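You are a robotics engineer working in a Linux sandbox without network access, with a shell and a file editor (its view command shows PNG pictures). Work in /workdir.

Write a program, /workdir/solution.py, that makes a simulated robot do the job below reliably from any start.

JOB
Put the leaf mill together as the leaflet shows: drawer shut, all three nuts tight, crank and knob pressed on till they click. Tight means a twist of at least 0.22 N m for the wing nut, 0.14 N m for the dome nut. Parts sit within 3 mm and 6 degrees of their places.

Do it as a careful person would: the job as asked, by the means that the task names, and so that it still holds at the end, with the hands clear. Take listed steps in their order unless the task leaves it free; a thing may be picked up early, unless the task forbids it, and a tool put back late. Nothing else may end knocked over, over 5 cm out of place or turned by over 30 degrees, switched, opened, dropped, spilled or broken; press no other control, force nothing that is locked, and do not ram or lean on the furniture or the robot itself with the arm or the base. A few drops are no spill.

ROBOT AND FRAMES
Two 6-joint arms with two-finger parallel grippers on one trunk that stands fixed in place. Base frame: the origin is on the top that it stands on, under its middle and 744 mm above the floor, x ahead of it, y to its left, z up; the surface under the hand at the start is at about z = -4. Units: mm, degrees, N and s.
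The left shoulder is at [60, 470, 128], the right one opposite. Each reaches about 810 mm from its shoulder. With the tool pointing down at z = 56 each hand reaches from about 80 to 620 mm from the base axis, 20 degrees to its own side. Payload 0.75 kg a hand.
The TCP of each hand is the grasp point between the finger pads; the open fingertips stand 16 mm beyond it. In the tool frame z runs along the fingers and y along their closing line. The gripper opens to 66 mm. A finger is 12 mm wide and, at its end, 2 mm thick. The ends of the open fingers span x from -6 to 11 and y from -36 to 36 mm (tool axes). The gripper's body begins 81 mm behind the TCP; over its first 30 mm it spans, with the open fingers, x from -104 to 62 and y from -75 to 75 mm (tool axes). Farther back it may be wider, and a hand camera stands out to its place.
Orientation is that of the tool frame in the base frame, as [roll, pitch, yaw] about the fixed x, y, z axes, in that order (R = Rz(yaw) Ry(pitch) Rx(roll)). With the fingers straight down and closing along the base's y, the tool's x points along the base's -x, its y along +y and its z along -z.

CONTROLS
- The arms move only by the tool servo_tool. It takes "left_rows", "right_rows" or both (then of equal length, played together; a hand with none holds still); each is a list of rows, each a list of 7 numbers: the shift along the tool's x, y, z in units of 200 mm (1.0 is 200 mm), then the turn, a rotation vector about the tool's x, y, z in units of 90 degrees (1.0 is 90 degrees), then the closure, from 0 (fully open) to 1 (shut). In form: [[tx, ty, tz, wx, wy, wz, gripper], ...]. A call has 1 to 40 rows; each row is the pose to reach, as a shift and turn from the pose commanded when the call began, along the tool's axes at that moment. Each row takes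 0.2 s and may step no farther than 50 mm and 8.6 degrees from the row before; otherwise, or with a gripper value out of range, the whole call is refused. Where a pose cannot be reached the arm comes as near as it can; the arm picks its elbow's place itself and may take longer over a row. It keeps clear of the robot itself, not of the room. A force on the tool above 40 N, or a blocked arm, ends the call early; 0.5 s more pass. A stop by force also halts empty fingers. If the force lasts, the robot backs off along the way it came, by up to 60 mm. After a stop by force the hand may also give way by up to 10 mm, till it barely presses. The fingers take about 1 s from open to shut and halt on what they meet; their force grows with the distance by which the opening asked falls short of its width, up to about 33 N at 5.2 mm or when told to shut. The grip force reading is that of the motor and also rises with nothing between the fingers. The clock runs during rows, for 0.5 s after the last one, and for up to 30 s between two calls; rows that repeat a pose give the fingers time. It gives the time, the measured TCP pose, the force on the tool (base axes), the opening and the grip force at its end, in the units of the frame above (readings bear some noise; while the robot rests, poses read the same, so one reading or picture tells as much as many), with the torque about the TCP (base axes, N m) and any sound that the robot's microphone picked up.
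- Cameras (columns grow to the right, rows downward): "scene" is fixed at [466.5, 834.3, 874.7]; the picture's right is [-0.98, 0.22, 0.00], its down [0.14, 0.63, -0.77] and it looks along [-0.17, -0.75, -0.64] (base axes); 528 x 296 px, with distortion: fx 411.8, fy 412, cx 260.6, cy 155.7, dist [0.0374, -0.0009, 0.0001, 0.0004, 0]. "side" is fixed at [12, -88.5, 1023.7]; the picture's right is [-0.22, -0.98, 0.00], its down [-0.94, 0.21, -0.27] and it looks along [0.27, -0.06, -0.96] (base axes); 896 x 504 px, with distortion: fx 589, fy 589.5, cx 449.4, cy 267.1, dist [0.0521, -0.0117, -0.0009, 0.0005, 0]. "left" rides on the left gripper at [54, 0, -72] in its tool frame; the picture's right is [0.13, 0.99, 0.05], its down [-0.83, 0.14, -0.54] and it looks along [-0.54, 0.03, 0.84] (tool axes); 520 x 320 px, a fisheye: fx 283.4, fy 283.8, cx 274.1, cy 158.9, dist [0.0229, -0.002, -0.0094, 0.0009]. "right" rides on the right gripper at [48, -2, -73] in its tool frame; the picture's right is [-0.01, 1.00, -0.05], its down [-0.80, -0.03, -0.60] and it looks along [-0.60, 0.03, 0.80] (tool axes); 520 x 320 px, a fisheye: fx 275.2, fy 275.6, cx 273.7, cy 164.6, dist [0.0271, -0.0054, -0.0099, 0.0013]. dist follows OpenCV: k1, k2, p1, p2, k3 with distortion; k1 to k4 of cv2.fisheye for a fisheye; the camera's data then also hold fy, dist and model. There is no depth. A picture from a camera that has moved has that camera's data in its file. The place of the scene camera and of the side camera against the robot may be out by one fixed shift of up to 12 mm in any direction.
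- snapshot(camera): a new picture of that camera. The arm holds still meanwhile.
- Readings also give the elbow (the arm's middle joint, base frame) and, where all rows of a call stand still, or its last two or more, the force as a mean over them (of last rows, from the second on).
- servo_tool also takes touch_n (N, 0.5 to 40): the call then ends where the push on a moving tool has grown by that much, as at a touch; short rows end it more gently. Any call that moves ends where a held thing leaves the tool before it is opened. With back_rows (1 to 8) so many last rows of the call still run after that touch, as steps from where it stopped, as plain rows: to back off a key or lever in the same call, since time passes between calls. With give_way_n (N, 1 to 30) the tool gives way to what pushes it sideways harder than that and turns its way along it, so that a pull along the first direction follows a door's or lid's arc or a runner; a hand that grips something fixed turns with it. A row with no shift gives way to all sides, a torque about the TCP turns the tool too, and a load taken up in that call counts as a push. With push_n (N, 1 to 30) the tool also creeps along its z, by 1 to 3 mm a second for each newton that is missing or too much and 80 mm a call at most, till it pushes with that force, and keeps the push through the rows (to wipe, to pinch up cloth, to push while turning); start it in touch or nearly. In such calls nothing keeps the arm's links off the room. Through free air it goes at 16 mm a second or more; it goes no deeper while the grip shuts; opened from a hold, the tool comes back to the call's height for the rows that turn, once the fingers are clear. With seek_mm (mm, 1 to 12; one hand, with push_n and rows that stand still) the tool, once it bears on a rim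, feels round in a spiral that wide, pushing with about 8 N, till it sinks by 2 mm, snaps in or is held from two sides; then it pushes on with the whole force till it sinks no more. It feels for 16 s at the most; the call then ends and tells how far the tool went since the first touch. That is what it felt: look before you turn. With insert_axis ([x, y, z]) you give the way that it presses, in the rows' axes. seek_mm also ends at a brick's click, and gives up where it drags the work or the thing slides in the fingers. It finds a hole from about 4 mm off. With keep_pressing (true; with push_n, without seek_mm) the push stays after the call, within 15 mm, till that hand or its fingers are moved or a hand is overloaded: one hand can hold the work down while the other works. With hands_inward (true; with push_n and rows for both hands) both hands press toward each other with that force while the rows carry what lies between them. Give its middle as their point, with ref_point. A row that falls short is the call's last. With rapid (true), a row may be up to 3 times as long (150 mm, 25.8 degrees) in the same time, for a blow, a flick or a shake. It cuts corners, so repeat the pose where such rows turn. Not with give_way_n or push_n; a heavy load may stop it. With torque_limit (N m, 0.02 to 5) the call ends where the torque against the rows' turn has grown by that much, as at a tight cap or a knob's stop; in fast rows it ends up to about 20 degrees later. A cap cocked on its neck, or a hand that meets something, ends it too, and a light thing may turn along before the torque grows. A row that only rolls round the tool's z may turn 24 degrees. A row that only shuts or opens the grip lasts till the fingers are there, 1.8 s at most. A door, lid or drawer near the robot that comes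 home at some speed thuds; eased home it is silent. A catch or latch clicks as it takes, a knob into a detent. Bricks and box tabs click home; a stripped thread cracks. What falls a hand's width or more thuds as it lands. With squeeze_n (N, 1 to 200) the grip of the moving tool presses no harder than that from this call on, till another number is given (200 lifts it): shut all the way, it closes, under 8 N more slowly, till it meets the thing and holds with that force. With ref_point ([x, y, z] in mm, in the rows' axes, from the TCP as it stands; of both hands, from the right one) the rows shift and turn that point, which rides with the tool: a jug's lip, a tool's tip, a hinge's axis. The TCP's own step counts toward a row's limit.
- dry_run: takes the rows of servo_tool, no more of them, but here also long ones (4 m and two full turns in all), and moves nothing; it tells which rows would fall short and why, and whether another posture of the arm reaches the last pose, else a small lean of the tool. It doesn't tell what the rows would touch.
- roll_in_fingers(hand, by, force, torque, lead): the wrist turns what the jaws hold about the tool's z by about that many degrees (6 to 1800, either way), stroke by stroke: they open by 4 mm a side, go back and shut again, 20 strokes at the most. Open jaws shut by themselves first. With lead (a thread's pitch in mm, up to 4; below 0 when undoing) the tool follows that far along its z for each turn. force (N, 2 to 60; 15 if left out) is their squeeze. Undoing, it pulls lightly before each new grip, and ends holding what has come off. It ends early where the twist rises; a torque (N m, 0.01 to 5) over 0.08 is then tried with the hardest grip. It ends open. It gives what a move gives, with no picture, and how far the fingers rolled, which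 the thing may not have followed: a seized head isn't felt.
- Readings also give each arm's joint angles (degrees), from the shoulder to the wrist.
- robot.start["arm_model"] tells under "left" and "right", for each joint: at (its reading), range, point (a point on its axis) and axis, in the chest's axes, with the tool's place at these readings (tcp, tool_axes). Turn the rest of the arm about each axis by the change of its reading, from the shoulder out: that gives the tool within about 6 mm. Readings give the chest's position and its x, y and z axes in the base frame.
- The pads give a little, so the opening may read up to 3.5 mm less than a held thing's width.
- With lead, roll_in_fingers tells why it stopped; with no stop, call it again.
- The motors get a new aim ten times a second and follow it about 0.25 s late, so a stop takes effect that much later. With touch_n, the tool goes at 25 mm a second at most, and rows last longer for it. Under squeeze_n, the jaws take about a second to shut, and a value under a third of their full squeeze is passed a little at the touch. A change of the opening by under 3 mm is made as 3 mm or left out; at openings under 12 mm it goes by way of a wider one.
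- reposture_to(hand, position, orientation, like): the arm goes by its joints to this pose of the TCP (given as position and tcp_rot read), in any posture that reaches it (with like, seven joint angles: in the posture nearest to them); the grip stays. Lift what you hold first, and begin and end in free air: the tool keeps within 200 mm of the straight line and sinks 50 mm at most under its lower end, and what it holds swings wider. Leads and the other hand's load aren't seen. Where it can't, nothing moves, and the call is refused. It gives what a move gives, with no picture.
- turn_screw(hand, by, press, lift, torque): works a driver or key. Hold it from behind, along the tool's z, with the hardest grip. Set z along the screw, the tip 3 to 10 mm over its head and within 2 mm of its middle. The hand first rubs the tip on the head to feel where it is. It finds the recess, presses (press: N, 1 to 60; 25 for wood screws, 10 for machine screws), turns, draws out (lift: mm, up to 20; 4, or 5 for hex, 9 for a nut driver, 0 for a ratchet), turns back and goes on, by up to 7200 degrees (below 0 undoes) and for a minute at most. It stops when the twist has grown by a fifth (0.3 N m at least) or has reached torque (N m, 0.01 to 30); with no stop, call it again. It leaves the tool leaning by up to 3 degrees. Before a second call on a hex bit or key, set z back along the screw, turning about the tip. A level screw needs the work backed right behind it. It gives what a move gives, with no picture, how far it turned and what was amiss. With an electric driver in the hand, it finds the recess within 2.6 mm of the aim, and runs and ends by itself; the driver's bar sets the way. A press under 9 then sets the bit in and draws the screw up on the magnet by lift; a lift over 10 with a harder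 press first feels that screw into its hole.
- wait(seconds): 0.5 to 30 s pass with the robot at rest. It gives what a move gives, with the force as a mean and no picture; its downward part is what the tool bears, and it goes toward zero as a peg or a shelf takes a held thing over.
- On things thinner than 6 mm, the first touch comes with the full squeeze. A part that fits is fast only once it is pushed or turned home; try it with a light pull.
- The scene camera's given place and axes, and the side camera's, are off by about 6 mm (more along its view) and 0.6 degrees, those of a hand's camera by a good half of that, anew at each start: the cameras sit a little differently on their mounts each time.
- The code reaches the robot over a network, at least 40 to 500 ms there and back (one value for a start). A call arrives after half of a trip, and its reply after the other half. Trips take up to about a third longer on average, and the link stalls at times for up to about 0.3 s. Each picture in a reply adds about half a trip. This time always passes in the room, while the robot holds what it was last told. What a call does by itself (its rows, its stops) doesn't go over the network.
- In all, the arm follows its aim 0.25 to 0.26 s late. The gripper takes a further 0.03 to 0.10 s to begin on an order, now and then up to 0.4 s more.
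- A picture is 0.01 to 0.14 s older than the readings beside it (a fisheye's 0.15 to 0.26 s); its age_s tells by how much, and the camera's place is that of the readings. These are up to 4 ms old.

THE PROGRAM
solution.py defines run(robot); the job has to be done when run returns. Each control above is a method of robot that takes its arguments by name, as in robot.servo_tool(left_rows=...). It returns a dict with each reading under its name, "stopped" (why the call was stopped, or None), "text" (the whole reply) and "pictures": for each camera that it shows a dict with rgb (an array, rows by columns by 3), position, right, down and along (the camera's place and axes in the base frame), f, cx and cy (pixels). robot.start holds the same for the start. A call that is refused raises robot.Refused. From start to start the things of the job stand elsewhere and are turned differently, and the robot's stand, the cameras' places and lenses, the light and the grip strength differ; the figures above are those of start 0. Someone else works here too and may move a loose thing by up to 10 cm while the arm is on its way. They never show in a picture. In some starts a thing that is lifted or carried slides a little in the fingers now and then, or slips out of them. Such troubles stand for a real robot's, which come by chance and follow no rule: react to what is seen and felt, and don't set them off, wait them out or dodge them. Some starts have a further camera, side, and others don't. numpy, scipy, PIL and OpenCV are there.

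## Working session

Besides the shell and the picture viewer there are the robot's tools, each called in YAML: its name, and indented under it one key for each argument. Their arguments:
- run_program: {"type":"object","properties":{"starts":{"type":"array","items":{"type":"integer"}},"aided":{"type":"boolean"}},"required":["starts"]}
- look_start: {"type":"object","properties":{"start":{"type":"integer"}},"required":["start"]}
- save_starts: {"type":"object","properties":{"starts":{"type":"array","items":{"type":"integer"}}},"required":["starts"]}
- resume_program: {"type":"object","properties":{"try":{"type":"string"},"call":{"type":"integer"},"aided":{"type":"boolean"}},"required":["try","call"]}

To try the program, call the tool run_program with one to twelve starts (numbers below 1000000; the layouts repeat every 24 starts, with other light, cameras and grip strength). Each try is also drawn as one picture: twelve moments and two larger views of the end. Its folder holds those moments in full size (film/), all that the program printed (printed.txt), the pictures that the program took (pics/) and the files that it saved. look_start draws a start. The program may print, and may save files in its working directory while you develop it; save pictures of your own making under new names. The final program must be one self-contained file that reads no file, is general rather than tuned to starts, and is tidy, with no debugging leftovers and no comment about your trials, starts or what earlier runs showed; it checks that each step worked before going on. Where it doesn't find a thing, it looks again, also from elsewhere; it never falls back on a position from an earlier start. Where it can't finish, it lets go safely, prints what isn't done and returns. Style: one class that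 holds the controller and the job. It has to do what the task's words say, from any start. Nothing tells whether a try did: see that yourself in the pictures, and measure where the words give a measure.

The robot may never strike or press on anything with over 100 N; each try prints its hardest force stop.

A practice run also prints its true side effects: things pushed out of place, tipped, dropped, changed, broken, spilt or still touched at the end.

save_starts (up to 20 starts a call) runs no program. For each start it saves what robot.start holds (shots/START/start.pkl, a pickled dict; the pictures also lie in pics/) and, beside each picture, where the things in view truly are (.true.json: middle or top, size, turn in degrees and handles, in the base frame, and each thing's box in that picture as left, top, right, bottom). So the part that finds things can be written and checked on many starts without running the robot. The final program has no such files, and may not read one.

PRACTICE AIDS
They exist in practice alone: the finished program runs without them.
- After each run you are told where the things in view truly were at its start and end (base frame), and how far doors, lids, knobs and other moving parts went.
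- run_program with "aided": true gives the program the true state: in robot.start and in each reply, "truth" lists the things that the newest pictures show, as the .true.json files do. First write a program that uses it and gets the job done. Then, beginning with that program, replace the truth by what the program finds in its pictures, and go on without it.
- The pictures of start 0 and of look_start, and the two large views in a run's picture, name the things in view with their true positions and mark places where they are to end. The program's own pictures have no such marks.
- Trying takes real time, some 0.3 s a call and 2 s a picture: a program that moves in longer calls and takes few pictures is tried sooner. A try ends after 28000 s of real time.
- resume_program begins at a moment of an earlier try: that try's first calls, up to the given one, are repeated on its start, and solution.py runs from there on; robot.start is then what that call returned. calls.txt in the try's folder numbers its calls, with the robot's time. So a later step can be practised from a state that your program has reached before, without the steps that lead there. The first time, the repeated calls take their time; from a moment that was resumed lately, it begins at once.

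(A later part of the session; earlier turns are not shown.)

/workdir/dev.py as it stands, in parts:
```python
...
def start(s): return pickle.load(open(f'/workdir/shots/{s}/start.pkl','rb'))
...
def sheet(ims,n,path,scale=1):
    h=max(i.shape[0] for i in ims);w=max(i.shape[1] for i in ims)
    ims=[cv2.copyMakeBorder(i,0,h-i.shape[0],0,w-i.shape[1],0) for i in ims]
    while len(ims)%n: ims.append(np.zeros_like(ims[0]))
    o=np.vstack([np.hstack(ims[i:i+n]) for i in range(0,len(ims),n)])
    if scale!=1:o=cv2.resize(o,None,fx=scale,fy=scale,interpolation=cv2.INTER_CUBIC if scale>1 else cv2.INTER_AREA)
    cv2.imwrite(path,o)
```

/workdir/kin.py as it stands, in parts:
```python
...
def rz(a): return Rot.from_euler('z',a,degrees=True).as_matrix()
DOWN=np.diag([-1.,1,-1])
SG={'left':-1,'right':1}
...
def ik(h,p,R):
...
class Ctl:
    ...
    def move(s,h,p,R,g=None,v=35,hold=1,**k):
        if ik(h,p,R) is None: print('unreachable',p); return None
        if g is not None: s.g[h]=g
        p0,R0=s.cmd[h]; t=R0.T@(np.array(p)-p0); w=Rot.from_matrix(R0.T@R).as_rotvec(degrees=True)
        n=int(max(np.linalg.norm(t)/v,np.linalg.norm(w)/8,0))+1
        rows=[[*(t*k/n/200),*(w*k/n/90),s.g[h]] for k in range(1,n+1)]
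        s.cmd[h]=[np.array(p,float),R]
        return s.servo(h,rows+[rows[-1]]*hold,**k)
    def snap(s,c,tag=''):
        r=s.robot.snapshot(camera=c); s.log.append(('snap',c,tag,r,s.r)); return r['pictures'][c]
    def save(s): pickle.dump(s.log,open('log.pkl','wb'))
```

View /workdir/tmp/a.png

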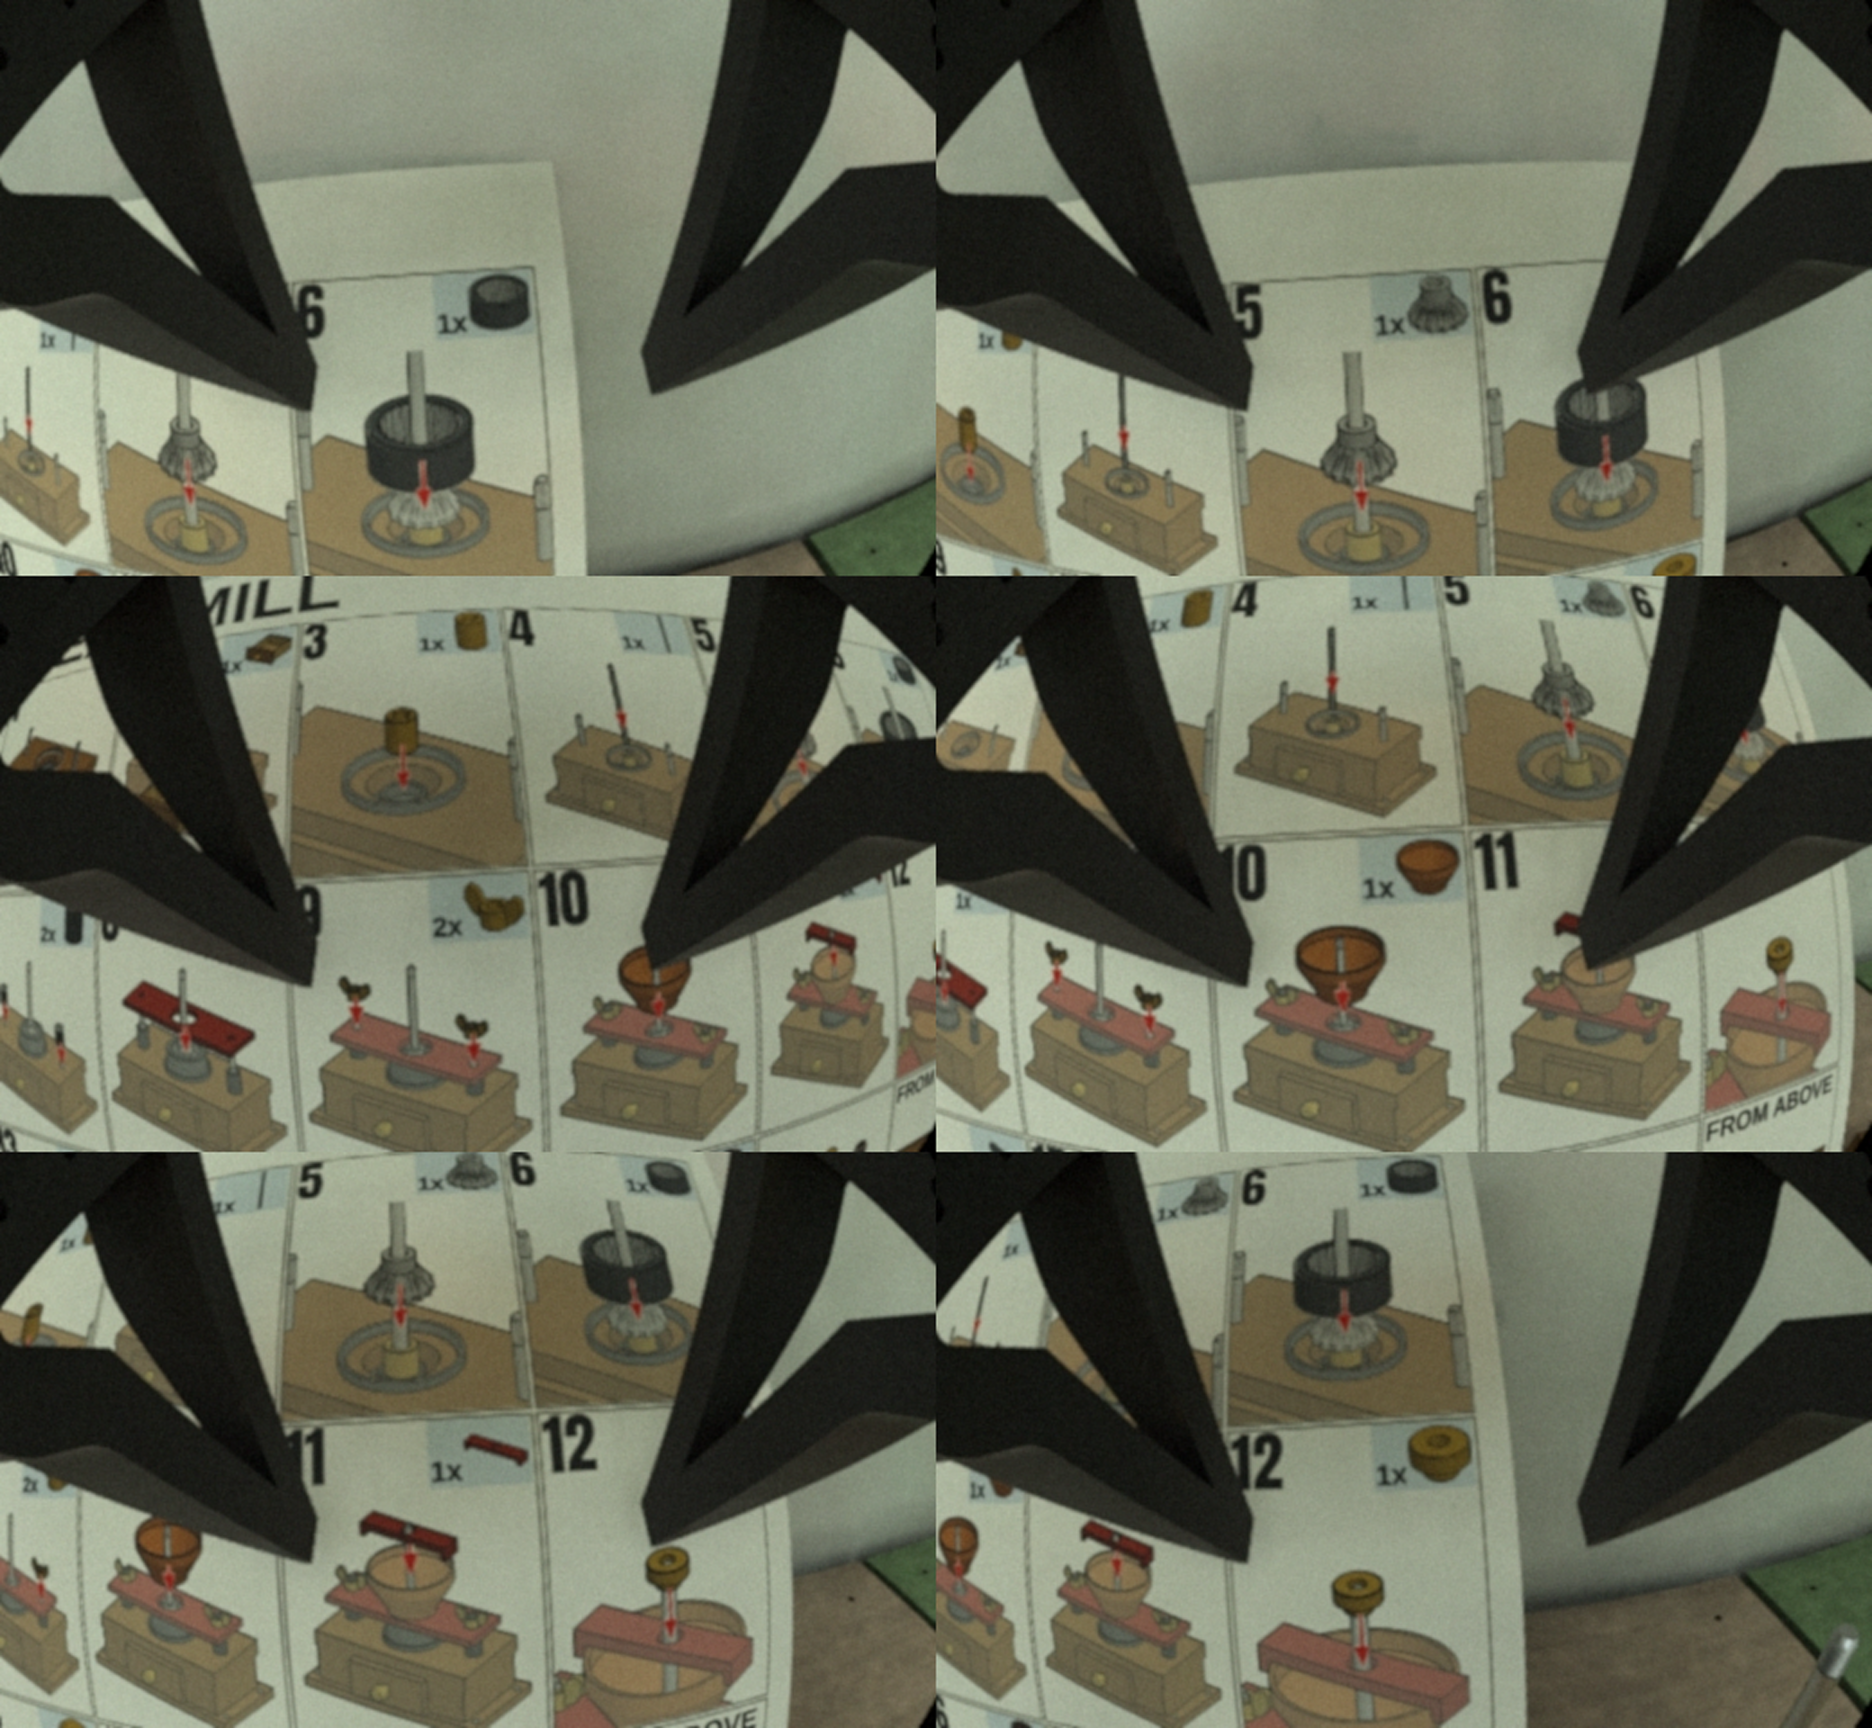

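View /workdir/tmp/b.png

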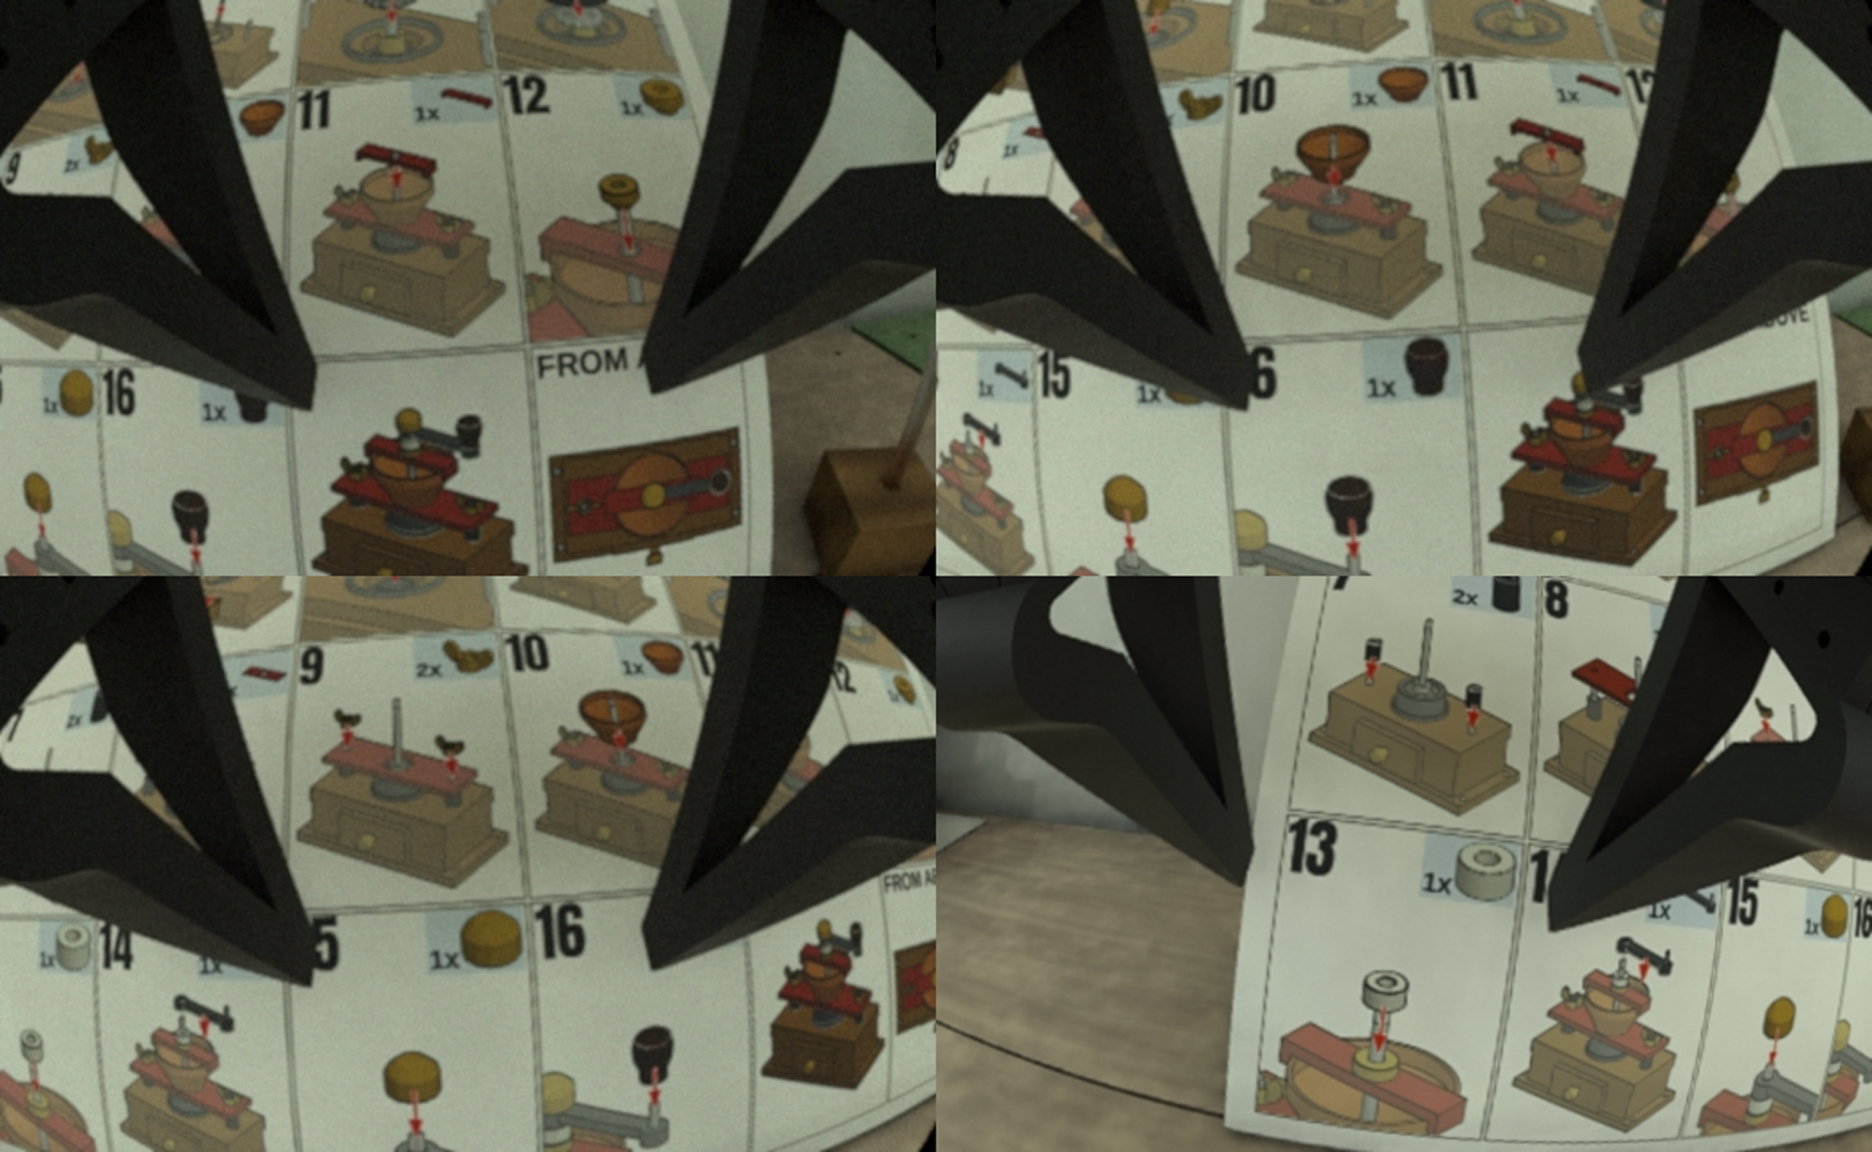

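```bash
cd /workdir
cat > solution.py <<'EOF'
import sys; sys.path.insert(0,'/workdir')
from kin import *
def run(robot):
    c=Ctl(robot)
    rng=np.random.default_rng(1)
    c.move('left',[300,400,280],DOWN)
    for h,N in (('right',50),('left',30)):
        s=SG[h]; n=0
        while n<N:
            p=np.array([rng.uniform(150,440),rng.uniform(-450,0) if s>0 else rng.uniform(-100,300),rng.uniform(140,280)])
            if p[1]<-230 and p[2]<200: continue
            az=np.degrees(np.arctan2(p[1]+470*s,p[0]-60))
            R=Rot.from_rotvec([*rng.normal(0,9,2),0],degrees=True).as_matrix()@rz(az*.6+rng.uniform(-90,90))@DOWN
            if ik(h,p,R) is None: continue
            p0,R0=c.cmd[h]; w=Rot.from_matrix(R0.T@R).as_rotvec()
            if np.linalg.norm(w)>2.2: continue
            way=[(p0+(p-p0)*t,R0@Rot.from_rotvec(w*t).as_matrix()) for t in np.linspace(0,1,12)]
            if any(ik(h,*x) is None or (x[0][1]<-230 and x[0][2]<200) for x in way): continue
            c.move(h,p,R,hold=3); c.snap(h); n+=1
        c.move(h,[300,-400*s,280],DOWN)
    c.save()
EOF
```

```text
(no output)
```

run_program:
  starts: [0,1,2,3]
  aided: true

```text
start 0: the program ran to its end; ended at 286 s after 163 calls; force stops 0; side effects: none; picture: runs/005_start0/film.png
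truly, at the start (base frame, mm): powder drawer middle [238.0, 19.0, 18.0], turned -107.0 degrees; foot bearing middle [217.0, -342.0, 8.0], turned -85.0 degrees; spindle middle [562.0, -411.0, 71.0], turned -37.0 degrees; cone burr middle [330.0, -315.0, 9.0], turned -87.0 degrees; ring burr middle [299.0, -501.0, 10.0], turned -97.0 degrees; spacer middle [309.0, 192.0, 10.0], turned -84.0 degrees; spacer middle [304.0, 134.0, 10.0], turned -126.0 degrees; clamp plate middle [472.0, -94.0, 12.0], turned 67.0 degrees; copper hopper middle [429.0, 93.0, 24.0], turned -77.0 degrees; bearing bar middle [383.0, -300.0, 4.0], turned -106.0 degrees; flanged bush middle [188.0, -257.0, 3.0], turned -118.0 degrees; nylon collar middle [197.0, -169.0, 2.0], turned -99.0 degrees; wing nut middle [349.0, 131.0, 6.0], turned -80.0 degrees; wing nut middle [399.0, 193.0, 6.0], turned -73.0 degrees; crank middle [453.0, -365.0, 12.0], turned -118.0 degrees; dome nut middle [281.0, -381.0, 6.0], turned -93.0 degrees
truly, at the end (base frame, mm): powder drawer middle [238.0, 19.0, 18.0], turned -107.0 degrees; foot bearing middle [217.0, -342.0, 8.0], turned -85.0 degrees; spindle middle [562.0, -411.0, 71.0], turned -37.0 degrees; cone burr middle [330.0, -315.0, 9.0], turned -87.0 degrees; ring burr middle [299.0, -501.0, 10.0], turned -97.0 degrees; spacer middle [309.0, 192.0, 10.0], turned -84.0 degrees; spacer middle [304.0, 134.0, 10.0], turned -126.0 degrees; clamp plate middle [472.0, -94.0, 12.0], turned 67.0 degrees; copper hopper middle [429.0, 93.0, 24.0], turned -77.0 degrees; bearing bar middle [383.0, -300.0, 4.0], turned -106.0 degrees; flanged bush middle [188.0, -257.0, 3.0], turned -118.0 degrees; nylon collar middle [197.0, -169.0, 2.0], turned -99.0 degrees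; wing nut middle [349.0, 131.0, 6.0], turned -80.0 degrees; wing nut middle [399.0, 193.0, 6.0], turned -73.0 degrees; crank middle [453.0, -365.0, 12.0], turned -118.0 degrees; dome nut middle [281.0, -381.0, 6.0], turned -93.0 degrees
3.4, -1.7] 66.0 0.0 []
196.9 [1.5] l None [155.3, 18.1, 251.3] [-175.6, 1.7, 99.0] [-1.1, 4.3, -1.8] 66.0 0.1 []
200.8 [2.5] l None [417.7, 249.7, 159.7] [173.6, -7.6, 147.1] [-3.1, 2.4, -1.0] 66.0 0.0 []
205.1 [3.2] l None [157.8, -31.4, 246.6] [-178.6, 4.0, 88.6] [-2.2, 5.5, -2.3] 66.0 0.1 []
209.4 [3.6] l None [364.7, 44.9, 156.6] [-168.9, 9.3, -172.8] [-2.0, 2.2, 0.3] 66.0 0.0 []
212.7 [2.5] l None [242.9, 177.5, 214.7] [169.4, 5.6, 128.3] [1.3, -3.0, 0.6] 66.0 0.2 []
215.2 [1.6] l None [289.0, 91.2, 262.7] [-175.3, -5.4, 150.5] [-2.4, 3.8, -2.6] 66.0 0.0 []
218.1 [2.3] l None [278.0, 138.9, 207.3] [164.9, 0.9, 115.0] [1.3, -3.1, 0.1] 66.0 0.0 []
223.0 [3.5] l None [325.4, 191.2, 162.4] [-175.0, 17.6, -123.3] [-0.2, 0.7, 0.9] 66.0 0.1 []
227.1 [2.8] l None [307.3, 101.7, 170.8] [170.3, -0.1, 147.0] [-1.5, 3.1, -0.7] 66.0 0.0 []
229.9 [1.9] l None [362.5, 233.3, 258.7] [-177.4, -7.3, 137.0] [-0.6, 0.8, -1.2] 66.0 0.0 []
233.8 [2.7] l None [251.0, 56.6, 174.4] [-175.8, 0.2, -138.0] [-1.5, 3.7, -1.5] 66.0 0.1 []
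237.0 [2.5] l None [313.8, 261.1, 255.6] [177.3, -3.9, 172.7] [1.9, -1.5, 1.4] 66.0 0.1 []
239.5 [2.1] l None [326.6, 235.1, 175.0] [173.3, -1.0, 145.6] [0.3, 0.0, 0.7] 66.0 0.0 []
242.0 [1.6] l None [317.9, 227.6, 171.3] [163.4, -24.4, 159.8] [-1.9, 2.9, -1.1] 66.0 0.0 []
244.8 [2.1] l None [380.8, 298.2, 202.2] [-170.7, -4.6, 139.8] [2.3, -1.1, 0.4] 66.0 0.1 []
248.1 [2.9] l None [182.5, 112.5, 251.0] [-177.2, -2.2, 113.5] [-1.1, 3.1, -1.3] 66.0 0.0 []
252.2 [2.8] l None [223.1, -54.0, 201.5] [-162.4, 10.8, -159.2] [-0.2, 4.9, -1.3] 66.0 0.0 []
255.8 [2.2] l None [386.6, 211.6, 175.3] [-169.8, -2.6, 132.3] [-3.2, 2.1, 0.0] 66.0 0.0 []
258.5 [2.0] l None [235.7, 186.0, 159.4] [177.7, 19.7, 152.4] [1.0, -2.7, 0.3] 66.0 0.1 []
262.2 [2.8] l None [322.1, 157.5, 202.2] [-164.9, 12.0, -130.6] [-1.3, 1.9, -0.4] 66.0 0.1 []
264.4 [1.4] l None [281.4, 190.5, 199.7] [-178.0, 5.0, -131.0] [1.9, -2.7, 0.7] 66.0 0.0 []
267.4 [1.9] l None [384.1, 15.2, 175.3] [-178.3, 10.7, -146.8] [-2.0, 4.0, -2.9] 66.0 0.0 []
270.9 [2.8] l None [192.2, 242.3, 202.3] [177.2, -8.0, -127.2] [1.6, -2.2, 0.5] 66.0 0.0 []
275.9 [3.7] l None [163.6, 247.5, 187.5] [176.8, 6.4, 108.7] [1.7, -1.9, 2.2] 66.0 0.0 []
279.7 [2.7] l None [361.5, 47.5, 184.7] [175.8, -3.7, 71.0] [-2.2, 4.6, -2.0] 66.0 0.0 []
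283.3 [2.7] l None [405.1, 245.9, 198.0] [177.6, -20.8, 140.5] [4.3, -3.7, 1.2] 66.0 0.0 []
285.9 [2.0] l None [303.5, 399.5, 277.3] [-179.5, -0.4, 179.7] [2.3, -0.4, 1.6] 66.0 0.1 []

start 1: the program ran to its end; ended at 268 s after 163 calls; force stops 0; side effects: none; picture: runs/005_start1/film.png
truly, at the start (base frame, mm): powder drawer middle [151.0, 63.0, 21.0], turned -111.0 degrees; foot bearing middle [215.0, -62.0, 10.0], turned -82.0 degrees; spindle middle [488.0, -363.0, 75.0], turned 43.0 degrees; cone burr middle [121.0, -228.0, 11.0], turned -126.0 degrees; ring burr middle [186.0, -364.0, 12.0], turned -53.0 degrees; spacer middle [123.0, 204.0, 12.0], turned -63.0 degrees; spacer middle [223.0, 296.0, 12.0], turned -64.0 degrees; clamp plate middle [400.0, -21.0, 16.0], turned 90.0 degrees; copper hopper middle [412.0, 207.0, 27.0], turned -103.0 degrees; bearing bar middle [380.0, -259.0, 6.0], turned -116.0 degrees; flanged bush middle [278.0, 206.0, 6.0], turned -118.0 degrees; nylon collar middle [265.0, -196.0, 5.0], turned -103.0 degrees; wing nut middle [193.0, -159.0, 9.0], turned 69.0 degrees; wing nut middle [425.0, 107.0, 9.0], turned -99.0 degrees; crank middle [441.0, -206.0, 14.0], turned -59.0 degrees; dome nut middle [221.0, -294.0, 9.0], turned -104.0 degrees
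truly, at the end (base frame, mm): powder drawer middle [151.0, 63.0, 21.0], turned -111.0 degrees; foot bearing middle [215.0, -62.0, 10.0], turned -82.0 degrees; spindle middle [488.0, -363.0, 75.0], turned 43.0 degrees; cone burr middle [121.0, -228.0, 11.0], turned -126.0 degrees; ring burr middle [186.0, -364.0, 12.0], turned -53.0 degrees; spacer middle [123.0, 204.0, 12.0], turned -63.0 degrees; spacer middle [223.0, 296.0, 12.0], turned -64.0 degrees; clamp plate middle [400.0, -21.0, 16.0], turned 90.0 degrees; copper hopper middle [412.0, 207.0, 27.0], turned -103.0 degrees; bearing bar middle [380.0, -259.0, 6.0], turned -116.0 degrees; flanged bush middle [278.0, 206.0, 6.0], turned -118.0 degrees; nylon collar middle [265.0, -196.0, 5.0], turned -103.0 degrees; wing nut middle [193.0, -159.0, 9.0], turned 69.0 degrees; wing nut middle [425.0, 107.0, 9.0], turned -99.0 degrees; crank middle [441.0, -206.0, 14.0], turned -59.0 degrees; dome nut middle [221.0, -294.0, 9.0], turned -104.0 degrees
-1.5] 66.1 0.0 []
183.9 [1.4] l None [156.6, 17.2, 244.0] [-175.9, 0.4, 99.1] [-1.0, 4.2, -2.5] 66.1 0.0 []
187.7 [2.5] l None [418.6, 251.2, 157.9] [172.8, -8.2, 147.3] [-2.8, 2.0, -0.6] 66.1 0.2 []
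191.6 [2.7] l None [157.3, -33.0, 238.6] [-178.8, 2.9, 88.6] [-1.3, 5.8, -3.4] 66.1 0.1 []
195.9 [2.7] l None [366.0, 43.7, 151.7] [-169.6, 9.7, -173.1] [-0.2, 0.5, 0.8] 66.1 0.0 []
199.1 [2.9] l None [246.0, 175.9, 209.3] [168.7, 4.9, 128.4] [2.1, -3.9, 0.8] 66.1 0.2 []
201.4 [1.8] l None [291.1, 88.9, 258.7] [-176.1, -6.0, 150.5] [-3.1, 2.8, -2.3] 66.1 0.1 []
204.3 [2.2] l None [277.9, 137.9, 202.5] [164.3, 0.0, 115.3] [0.9, -3.3, 1.5] 66.1 0.0 []
209.1 [3.4] l None [326.6, 190.5, 159.4] [-175.7, 18.6, -123.5] [-1.3, -0.4, 1.6] 66.1 0.2 []
213.0 [3.4] l None [308.7, 101.3, 165.2] [169.7, -0.8, 147.4] [-2.4, 3.1, -0.4] 66.1 0.1 []
215.5 [2.0] l None [364.6, 231.4, 253.4] [-178.2, -8.2, 137.4] [0.8, -0.9, -1.7] 66.1 0.1 []
219.3 [2.9] l None [251.7, 56.8, 168.2] [-176.2, 0.8, -138.3] [-1.6, 2.0, -0.4] 66.1 0.0 []
222.2 [2.3] l None [314.5, 261.3, 253.3] [175.8, -4.2, 172.9] [0.1, -0.4, -1.2] 66.1 0.0 []
224.6 [1.8] l None [327.8, 235.4, 172.1] [172.3, -1.5, 145.6] [1.4, -0.1, 2.2] 66.1 0.1 []
227.0 [1.9] l None [319.3, 227.7, 169.8] [162.3, -24.7, 160.3] [-2.2, 2.7, -0.2] 66.1 0.0 []
229.5 [2.3] l None [381.6, 298.2, 201.5] [-171.6, -4.8, 139.6] [3.6, -1.5, 1.5] 66.1 0.1 []
232.7 [2.8] l None [184.4, 110.6, 247.8] [-177.8, -3.3, 113.5] [-2.2, 3.3, -1.8] 66.1 0.1 []
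236.6 [3.3] l None [224.0, -53.5, 194.9] [-163.2, 11.3, -159.2] [-1.1, 5.1, -1.9] 66.1 0.0 []
239.9 [2.3] l None [387.9, 210.7, 173.2] [-170.6, -3.4, 132.1] [-4.3, 1.4, -0.9] 66.1 0.1 []
242.5 [2.2] l None [236.6, 187.7, 155.1] [176.4, 19.3, 151.9] [1.0, -2.8, 0.5] 66.1 0.0 []
246.0 [2.4] l None [324.1, 157.9, 198.0] [-165.3, 13.0, -130.8] [-1.3, 2.6, -0.9] 66.1 0.1 []
247.9 [1.5] l None [282.0, 190.5, 195.0] [-178.6, 5.7, -131.1] [2.0, -2.5, -0.1] 66.1 0.1 []
250.8 [2.1] l None [385.5, 14.6, 167.6] [-179.5, 11.5, -147.2] [-2.0, 3.1, -0.4] 66.1 0.2 []
254.3 [2.7] l None [194.4, 242.6, 198.2] [176.4, -7.2, -127.2] [1.0, -1.6, -0.3] 66.1 0.2 []
259.0 [3.6] l None [164.3, 247.0, 184.8] [176.4, 5.6, 108.0] [0.0, -2.4, 1.1] 66.1 0.0 []
262.3 [2.6] l None [363.2, 47.5, 177.2] [176.1, -4.6, 71.0] [-2.9, 4.1, -1.9] 66.1 0.0 []
265.7 [2.8] l None [406.6, 245.5, 195.3] [176.7, -21.5, 141.2] [4.4, -2.5, 0.5] 66.1 0.0 []
268.0 [1.8] l None [301.7, 398.4, 278.8] [179.6, -0.3, 179.8] [2.2, -0.4, 1.8] 66.1 0.2 []

start 2: the program ran to its end; ended at 285 s after 163 calls; force stops 0; side effects: none; picture: runs/005_start2/film.png
truly, at the start (base frame, mm): powder drawer middle [393.0, 71.0, 13.0], turned 99.0 degrees; foot bearing middle [126.0, -193.0, 2.0], turned -74.0 degrees; spindle middle [494.0, -383.0, 66.0], turned 95.0 degrees; cone burr middle [221.0, -213.0, 3.0], turned -117.0 degrees; ring burr middle [215.0, -473.0, 4.0], turned -78.0 degrees; spacer middle [332.0, 249.0, 4.0], turned -129.0 degrees; spacer middle [297.0, 210.0, 4.0], turned -69.0 degrees; clamp plate middle [436.0, -87.0, 5.0], turned 75.0 degrees; copper hopper middle [203.0, 70.0, 18.0], turned -80.0 degrees; bearing bar middle [378.0, -280.0, -2.0], turned -85.0 degrees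; flanged bush middle [210.0, -345.0, -3.0], turned -81.0 degrees; nylon collar middle [281.0, 147.0, -4.0], turned -55.0 degrees; wing nut middle [316.0, -245.0, 0.0], turned -112.0 degrees; wing nut middle [374.0, 181.0, 0.0], turned -44.0 degrees; crank middle [448.0, -257.0, 6.0], turned -67.0 degrees; dome nut middle [265.0, -422.0, 0.0], turned -78.0 degrees
truly, at the end (base frame, mm): powder drawer middle [393.0, 71.0, 13.0], turned 99.0 degrees; foot bearing middle [126.0, -193.0, 2.0], turned -74.0 degrees; spindle middle [494.0, -383.0, 66.0], turned 95.0 degrees; cone burr middle [221.0, -213.0, 3.0], turned -117.0 degrees; ring burr middle [215.0, -473.0, 4.0], turned -78.0 degrees; spacer middle [332.0, 249.0, 4.0], turned -129.0 degrees; spacer middle [297.0, 210.0, 4.0], turned -69.0 degrees; clamp plate middle [436.0, -87.0, 5.0], turned 75.0 degrees; copper hopper middle [203.0, 70.0, 18.0], turned -80.0 degrees; bearing bar middle [378.0, -280.0, -2.0], turned -85.0 degrees; flanged bush middle [210.0, -345.0, -3.0], turned -81.0 degrees; nylon collar middle [281.0, 147.0, -4.0], turned -55.0 degrees; wing nut middle [316.0, -245.0, 0.0], turned -112.0 degrees; wing nut middle [374.0, 181.0, 0.0], turned -44.0 degrees; crank middle [448.0, -257.0, 6.0], turned -67.0 degrees; dome nut middle [265.0, -422.0, 0.0], turned -78.0 degrees
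, -1.9] 65.9 0.1 []
196.3 [1.2] l None [158.2, 15.8, 244.1] [-176.1, 0.4, 99.1] [-0.8, 4.4, -2.7] 65.9 0.1 []
200.2 [3.4] l None [420.0, 253.1, 158.9] [172.8, -7.9, 147.5] [-2.0, 1.5, 0.1] 65.9 0.1 []
204.4 [3.3] l None [156.7, -33.5, 238.4] [-178.8, 2.9, 88.6] [-0.3, 4.1, -2.7] 65.9 0.1 []
208.7 [3.4] l None [367.0, 43.3, 152.9] [-169.3, 10.2, -173.0] [0.6, -0.8, 0.4] 65.9 0.1 []
212.0 [2.6] l None [245.0, 176.7, 210.0] [168.7, 5.0, 128.5] [1.5, -2.6, 0.3] 65.9 0.1 []
214.6 [1.9] l None [290.0, 88.3, 258.6] [-176.2, -5.4, 150.5] [-2.5, 4.1, -2.5] 65.9 0.0 []
217.4 [2.3] l None [277.1, 138.0, 202.0] [164.3, 0.2, 115.3] [1.9, -3.0, 0.9] 65.9 0.0 []
222.4 [3.6] l None [326.5, 190.1, 159.9] [-175.4, 18.6, -123.4] [-0.2, -1.3, 1.1] 65.9 0.1 []
226.5 [3.3] l None [308.6, 100.6, 165.7] [169.4, -0.7, 147.2] [-1.0, 2.2, -1.1] 65.9 0.1 []
229.2 [2.0] l None [361.8, 230.2, 256.8] [-178.5, -8.0, 137.5] [-0.1, 0.4, -2.3] 65.9 0.2 []
233.1 [3.3] l None [251.6, 57.3, 169.9] [-176.4, 1.1, -138.3] [-2.0, 2.6, -1.2] 65.9 0.1 []
236.3 [2.5] l None [315.0, 261.0, 255.3] [176.2, -3.6, 172.8] [0.9, -0.9, 0.1] 65.9 0.0 []
238.8 [1.9] l None [327.1, 236.5, 172.5] [172.4, -1.4, 145.7] [0.6, -0.3, 1.2] 65.9 0.2 []
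241.4 [1.8] l None [319.6, 228.0, 169.7] [162.4, -24.5, 160.3] [-3.0, 3.0, -1.3] 65.9 0.0 []
244.1 [2.3] l None [380.9, 300.3, 202.7] [-172.0, -4.9, 139.9] [3.2, -0.9, 1.7] 65.9 0.1 []
247.5 [2.1] l None [183.0, 110.7, 248.0] [-178.0, -3.2, 113.5] [-1.1, 2.1, -2.5] 65.9 0.1 []
251.7 [2.9] l None [224.0, -54.4, 196.7] [-163.4, 11.5, -159.5] [-1.2, 4.1, -1.9] 65.9 0.0 []
255.2 [2.7] l None [389.9, 211.8, 173.0] [-170.6, -3.2, 132.2] [-1.3, 0.2, -1.4] 65.9 0.1 []
258.1 [2.0] l None [237.2, 189.0, 155.8] [176.5, 19.6, 152.0] [1.1, -2.4, -0.4] 65.9 0.0 []
261.8 [2.7] l None [322.8, 157.6, 198.2] [-165.3, 13.1, -130.6] [-1.2, 2.2, -2.0] 65.9 0.1 []
263.9 [1.6] l None [280.8, 189.4, 196.8] [-178.3, 5.9, -130.9] [2.8, -2.5, 0.6] 65.9 0.1 []
267.0 [2.1] l None [385.7, 14.8, 170.1] [-179.3, 11.5, -147.2] [-1.8, 2.4, -0.4] 65.9 0.1 []
270.6 [2.9] l None [194.0, 242.7, 200.2] [176.6, -7.1, -127.0] [1.2, -2.0, 0.5] 65.9 0.1 []
275.6 [4.0] l None [165.1, 247.6, 185.4] [176.1, 5.6, 108.4] [0.8, -2.5, 0.9] 65.9 0.1 []
279.1 [2.7] l None [363.1, 45.1, 178.8] [176.0, -5.0, 70.9] [-3.1, 4.1, -2.2] 65.9 0.1 []
282.6 [2.8] l None [406.4, 244.3, 198.4] [176.5, -21.3, 141.0] [4.7, -2.6, 1.1] 65.9 0.1 []
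285.2 [1.9] l None [298.5, 400.0, 279.5] [179.4, -0.1, 179.7] [2.2, -0.5, 1.1] 65.9 0.1 []

start 3: the program ran to its end; ended at 244 s after 163 calls; force stops 0; side effects: none; picture: runs/005_start3/film.png
truly, at the start (base frame, mm): powder drawer middle [219.0, 47.0, 14.0], turned -101.0 degrees; foot bearing middle [205.0, -109.0, 3.0], turned -39.0 degrees; spindle middle [548.0, -376.0, 67.0], turned -7.0 degrees; cone burr middle [141.0, -309.0, 4.0], turned -76.0 degrees; ring burr middle [273.0, -397.0, 5.0], turned -125.0 degrees; spacer middle [336.0, 72.0, 5.0], turned -122.0 degrees; spacer middle [218.0, 228.0, 5.0], turned -122.0 degrees; clamp plate middle [470.0, -76.0, 6.0], turned -62.0 degrees; copper hopper middle [399.0, 137.0, 19.0], turned -64.0 degrees; bearing bar middle [435.0, -268.0, -1.0], turned -91.0 degrees; flanged bush middle [383.0, -296.0, -1.0], turned -75.0 degrees; nylon collar middle [305.0, 266.0, -3.0], turned -65.0 degrees; wing nut middle [382.0, -356.0, 2.0], turned 69.0 degrees; wing nut middle [406.0, 251.0, 2.0], turned -76.0 degrees; crank middle [492.0, -224.0, 7.0], turned -102.0 degrees; dome nut middle [376.0, -227.0, 1.0], turned -80.0 degrees
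truly, at the end (base frame, mm): powder drawer middle [219.0, 47.0, 14.0], turned -101.0 degrees; foot bearing middle [205.0, -109.0, 3.0], turned -39.0 degrees; spindle middle [548.0, -376.0, 67.0], turned -7.0 degrees; cone burr middle [141.0, -309.0, 4.0], turned -76.0 degrees; ring burr middle [273.0, -397.0, 5.0], turned -125.0 degrees; spacer middle [336.0, 72.0, 5.0], turned -122.0 degrees; spacer middle [218.0, 228.0, 5.0], turned -122.0 degrees; clamp plate middle [470.0, -76.0, 6.0], turned -62.0 degrees; copper hopper middle [399.0, 137.0, 19.0], turned -64.0 degrees; bearing bar middle [435.0, -268.0, -1.0], turned -91.0 degrees; flanged bush middle [383.0, -296.0, -1.0], turned -75.0 degrees; nylon collar middle [305.0, 266.0, -3.0], turned -65.0 degrees; wing nut middle [382.0, -356.0, 2.0], turned 69.0 degrees; wing nut middle [406.0, 251.0, 2.0], turned -76.0 degrees; crank middle [492.0, -224.0, 7.0], turned -102.0 degrees; dome nut middle [376.0, -227.0, 1.0], turned -80.0 degrees
3.1, -0.4] 66.0 0.0 []
168.2 [1.3] l None [157.2, 14.5, 243.3] [-176.0, 0.6, 98.9] [-1.0, 4.6, -1.2] 66.0 0.2 []
171.6 [2.5] l None [417.3, 250.4, 158.1] [172.4, -7.9, 147.3] [-2.3, 1.8, -0.8] 66.0 0.0 []
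175.3 [2.8] l None [159.4, -33.1, 240.5] [-178.9, 3.2, 88.5] [-1.5, 5.1, -3.0] 66.0 0.0 []
179.1 [3.0] l None [368.1, 42.7, 152.1] [-169.6, 10.1, -173.1] [0.5, -1.2, 0.5] 66.0 0.1 []
181.9 [2.2] l None [244.9, 174.7, 209.9] [168.5, 4.9, 128.1] [2.2, -2.7, 0.8] 66.0 0.0 []
184.0 [1.5] l None [287.6, 89.7, 258.2] [-176.1, -5.4, 150.6] [-1.9, 2.3, -2.1] 66.0 0.0 []
186.4 [1.6] l None [278.5, 138.9, 200.2] [164.4, -0.1, 115.3] [1.3, -2.5, 1.4] 66.0 0.0 []
190.8 [3.1] l None [327.6, 190.7, 160.1] [-175.7, 18.4, -123.4] [0.3, 0.0, 1.0] 66.0 0.2 []
194.4 [2.4] l None [308.5, 99.7, 165.8] [169.4, -0.4, 147.1] [-1.1, 3.0, -1.7] 66.0 0.1 []
196.7 [2.0] l None [364.1, 229.3, 255.1] [-178.7, -8.0, 137.7] [0.6, -0.8, -1.5] 66.0 0.1 []
200.1 [2.9] l None [251.7, 56.5, 169.8] [-176.1, 0.9, -138.3] [-1.7, 2.8, -1.1] 66.0 0.1 []
202.8 [2.4] l None [314.0, 260.1, 252.8] [175.8, -4.0, 172.8] [0.1, 0.7, -1.5] 66.0 0.1 []
204.8 [1.7] l None [328.6, 234.1, 173.7] [172.5, -1.4, 145.9] [0.3, 0.3, 0.8] 66.0 0.0 []
206.8 [1.6] l None [319.4, 227.3, 169.2] [162.4, -24.5, 160.3] [-1.9, 1.5, -0.2] 66.0 0.1 []
209.1 [1.9] l None [382.9, 298.4, 201.5] [-171.7, -4.8, 140.1] [3.1, -1.6, 1.4] 66.0 0.1 []
211.9 [2.3] l None [186.8, 111.1, 245.6] [-178.1, -2.9, 113.4] [-1.2, 1.6, -1.8] 66.0 0.2 []
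215.6 [2.6] l None [224.3, -55.0, 196.4] [-163.2, 11.6, -159.5] [-0.2, 4.3, -0.6] 66.0 0.1 []
218.6 [2.8] l None [387.7, 211.8, 176.1] [-170.6, -3.2, 132.1] [-1.1, 1.6, 0.4] 66.0 0.1 []
220.8 [1.9] l None [235.1, 191.1, 153.8] [176.3, 19.4, 152.0] [1.3, -2.3, -0.1] 66.0 0.0 []
224.1 [2.9] l None [323.4, 158.4, 199.0] [-165.0, 13.0, -130.5] [-1.9, 2.3, -0.5] 66.0 0.0 []
225.7 [1.4] l None [282.5, 187.7, 193.7] [-178.3, 5.9, -131.0] [1.2, -2.6, 0.0] 66.0 0.1 []
228.3 [2.1] l None [384.2, 14.9, 170.0] [-178.9, 11.4, -146.9] [-0.1, -1.0, 1.4] 66.0 0.1 []
231.4 [2.9] l None [194.0, 243.2, 198.7] [176.5, -6.9, -127.1] [1.7, -1.5, 0.3] 66.0 0.1 []
235.8 [3.4] l None [164.5, 247.8, 183.9] [176.1, 5.5, 108.2] [0.3, -1.3, 1.5] 66.0 0.0 []
238.8 [2.2] l None [362.2, 46.0, 178.8] [176.1, -4.9, 70.9] [-1.2, 1.9, -0.8] 66.0 0.1 []
241.9 [2.4] l None [407.4, 246.5, 194.8] [176.5, -21.4, 141.0] [3.4, -2.5, 0.2] 66.0 0.1 []
243.9 [1.6] l None [300.6, 397.2, 278.4] [179.4, -0.2, 179.7] [2.2, -1.4, 1.4] 66.0 0.0 []
```

```bash
cd /workdir; ls -la --time-style=full-iso runs/*/log.pkl runs/*/solution.py
```

```text
-rw-r--r-- 1 agent agent     1439 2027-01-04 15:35:46.151021093 +0000 runs/003_start0/solution.py
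-rw-r--r-- 1 agent agent  5098643 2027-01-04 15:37:56.218241984 +0000 runs/004_start0/log.pkl
-rw-r--r-- 1 agent agent      647 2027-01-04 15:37:19.063702949 +0000 runs/004_start0/solution.py
-rw-r--r-- 1 agent agent 40611111 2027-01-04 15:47:37.520189960 +0000 runs/005_start0/log.pkl
-rw-r--r-- 1 agent agent     1039 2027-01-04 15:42:57.244134715 +0000 runs/005_start0/solution.py
-rw-r--r-- 1 agent agent 40608898 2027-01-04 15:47:36.404189913 +0000 runs/005_start1/log.pkl
-rw-r--r-- 1 agent agent     1039 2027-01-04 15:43:01.021102156 +0000 runs/005_start1/solution.py
-rw-r--r-- 1 agent agent 40609740 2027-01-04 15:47:45.384190291 +0000 runs/005_start2/log.pkl
-rw-r--r-- 1 agent agent     1039 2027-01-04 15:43:00.699395596 +0000 runs/005_start2/solution.py
-rw-r--r-- 1 agent agent 40609438 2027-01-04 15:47:14.020188968 +0000 runs/005_start3/log.pkl
-rw-r--r-- 1 agent agent     1039 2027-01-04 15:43:00.582693912 +0000 runs/005_start3/solution.py
```

```bash
cd /workdir && python3 -c "
from dev import *
ims=[]
for s in range(4):
    L=[x for x in pickle.load(open(f'runs/005_start{s}/log.pkl','rb')) if x[0]=='snap']
    for i in (3,10,55): ims.append(L[i][3]['pictures'][L[i][1]]['rgb'][...,::-1])
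sheet(ims,3,'tmp/a.png')
for s in range(24):
    S=start(s)
    o=[]
    for h in ('left','right'):
        p=S['pictures'][h];R=Rot.from_euler('xyz',S[h+'_tcp_rot'],degrees=True).as_matrix()
        o+=[np.round(R.T@(p['position']-S[h+'_position'])),np.round(R.T@p['along'],2),round(p['f'])]
    print(s,*o)
"
```

```text
0 [ 56.   1. -71.] [-0.54  0.03  0.84] 283 [ 48.  -2. -74.] [-0.6   0.03  0.8 ] 275
1 [ 54.  -3. -70.] [-0.61  0.08  0.79] 280 [ 46.   9. -70.] [-0.56 -0.1   0.82] 276
2 [ 55.  -1. -74.] [-0.6   0.08  0.79] 271 [ 44.   8. -69.] [-0.59 -0.04  0.81] 288
3 [ 49.  -3. -68.] [-0.53  0.06  0.85] 290 [ 50.   9. -69.] [-0.62  0.02  0.79] 289
4 [ 46.  -5. -68.] [-0.63  0.07  0.77] 263 [ 53.   0. -75.] [-0.61 -0.02  0.79] 269
5 [ 49.   3. -73.] [-0.56  0.    0.83] 261 [ 52.   1. -74.] [-0.54 -0.03  0.84] 266
6 [ 48.   0. -70.] [-0.55  0.06  0.83] 276 [ 51.   5. -69.] [-0.5  -0.02  0.86] 260
7 [ 49.  -5. -69.] [-0.6   0.08  0.8 ] 284 [ 49.   3. -69.] [-0.56 -0.04  0.83] 264
8 [ 46.  -7. -68.] [-0.61  0.02  0.79] 276 [ 49.   8. -71.] [-0.61 -0.05  0.79] 280
9 [ 58.  -4. -74.] [-0.62 -0.02  0.78] 285 [ 50.   0. -73.] [-0.54 -0.08  0.84] 292
10 [ 48.   3. -69.] [-0.52 -0.04  0.85] 270 [ 54.  10. -73.] [-0.59 -0.1   0.8 ] 277
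11 [ 50.   1. -74.] [-0.61  0.08  0.79] 287 [ 48.   5. -74.] [-0.5  -0.08  0.86] 295
12 [ 46.   3. -69.] [-0.62  0.    0.78] 283 [ 47.   4. -73.] [-0.6  -0.04  0.8 ] 265
13 [ 58.   0. -74.] [-0.63  0.05  0.78] 282 [ 52.   3. -75.] [-0.58  0.03  0.82] 292
14 [ 52.  -5. -68.] [-0.5   0.09  0.86] 295 [ 50.  -1. -73.] [-0.58 -0.03  0.82] 265
15 [ 54.  -2. -72.] [-0.62  0.06  0.78] 274 [ 56.   9. -74.] [-0.57 -0.03  0.82] 291
16 [ 54.  -3. -68.] [-0.53  0.04  0.85] 286 [ 48.   2. -75.] [-0.54 -0.02  0.84] 279
17 [ 53.   0. -71.] [-0.62  0.05  0.78] 290 [ 53.   7. -70.] [-0.58 -0.04  0.81] 270
18 [ 51.  -2. -68.] [-0.61  0.07  0.79] 275 [ 55.   8. -75.] [-0.51 -0.08  0.86] 271
19 [ 55.   3. -71.] [-0.59 -0.02  0.81] 265 [ 51.   7. -69.] [-0.57 -0.07  0.82] 279
20 [ 53.   0. -70.] [-0.61  0.09  0.78] 274 [ 50.   6. -71.] [-0.6  -0.1   0.79] 261
21 [ 51.  -6. -68.] [-0.56 -0.02  0.83] 282 [ 52.  10. -70.] [-0.61 -0.05  0.79] 279
22 [ 52.  -8. -73.] [-0.55  0.09  0.83] 279 [ 52.  -2. -69.] [-0.6  -0.03  0.8 ] 274
23 [ 51.   2. -69.] [-0.5   0.05  0.86] 283 [ 43.   5. -69.] [-0.52  0.    0.86] 286
```

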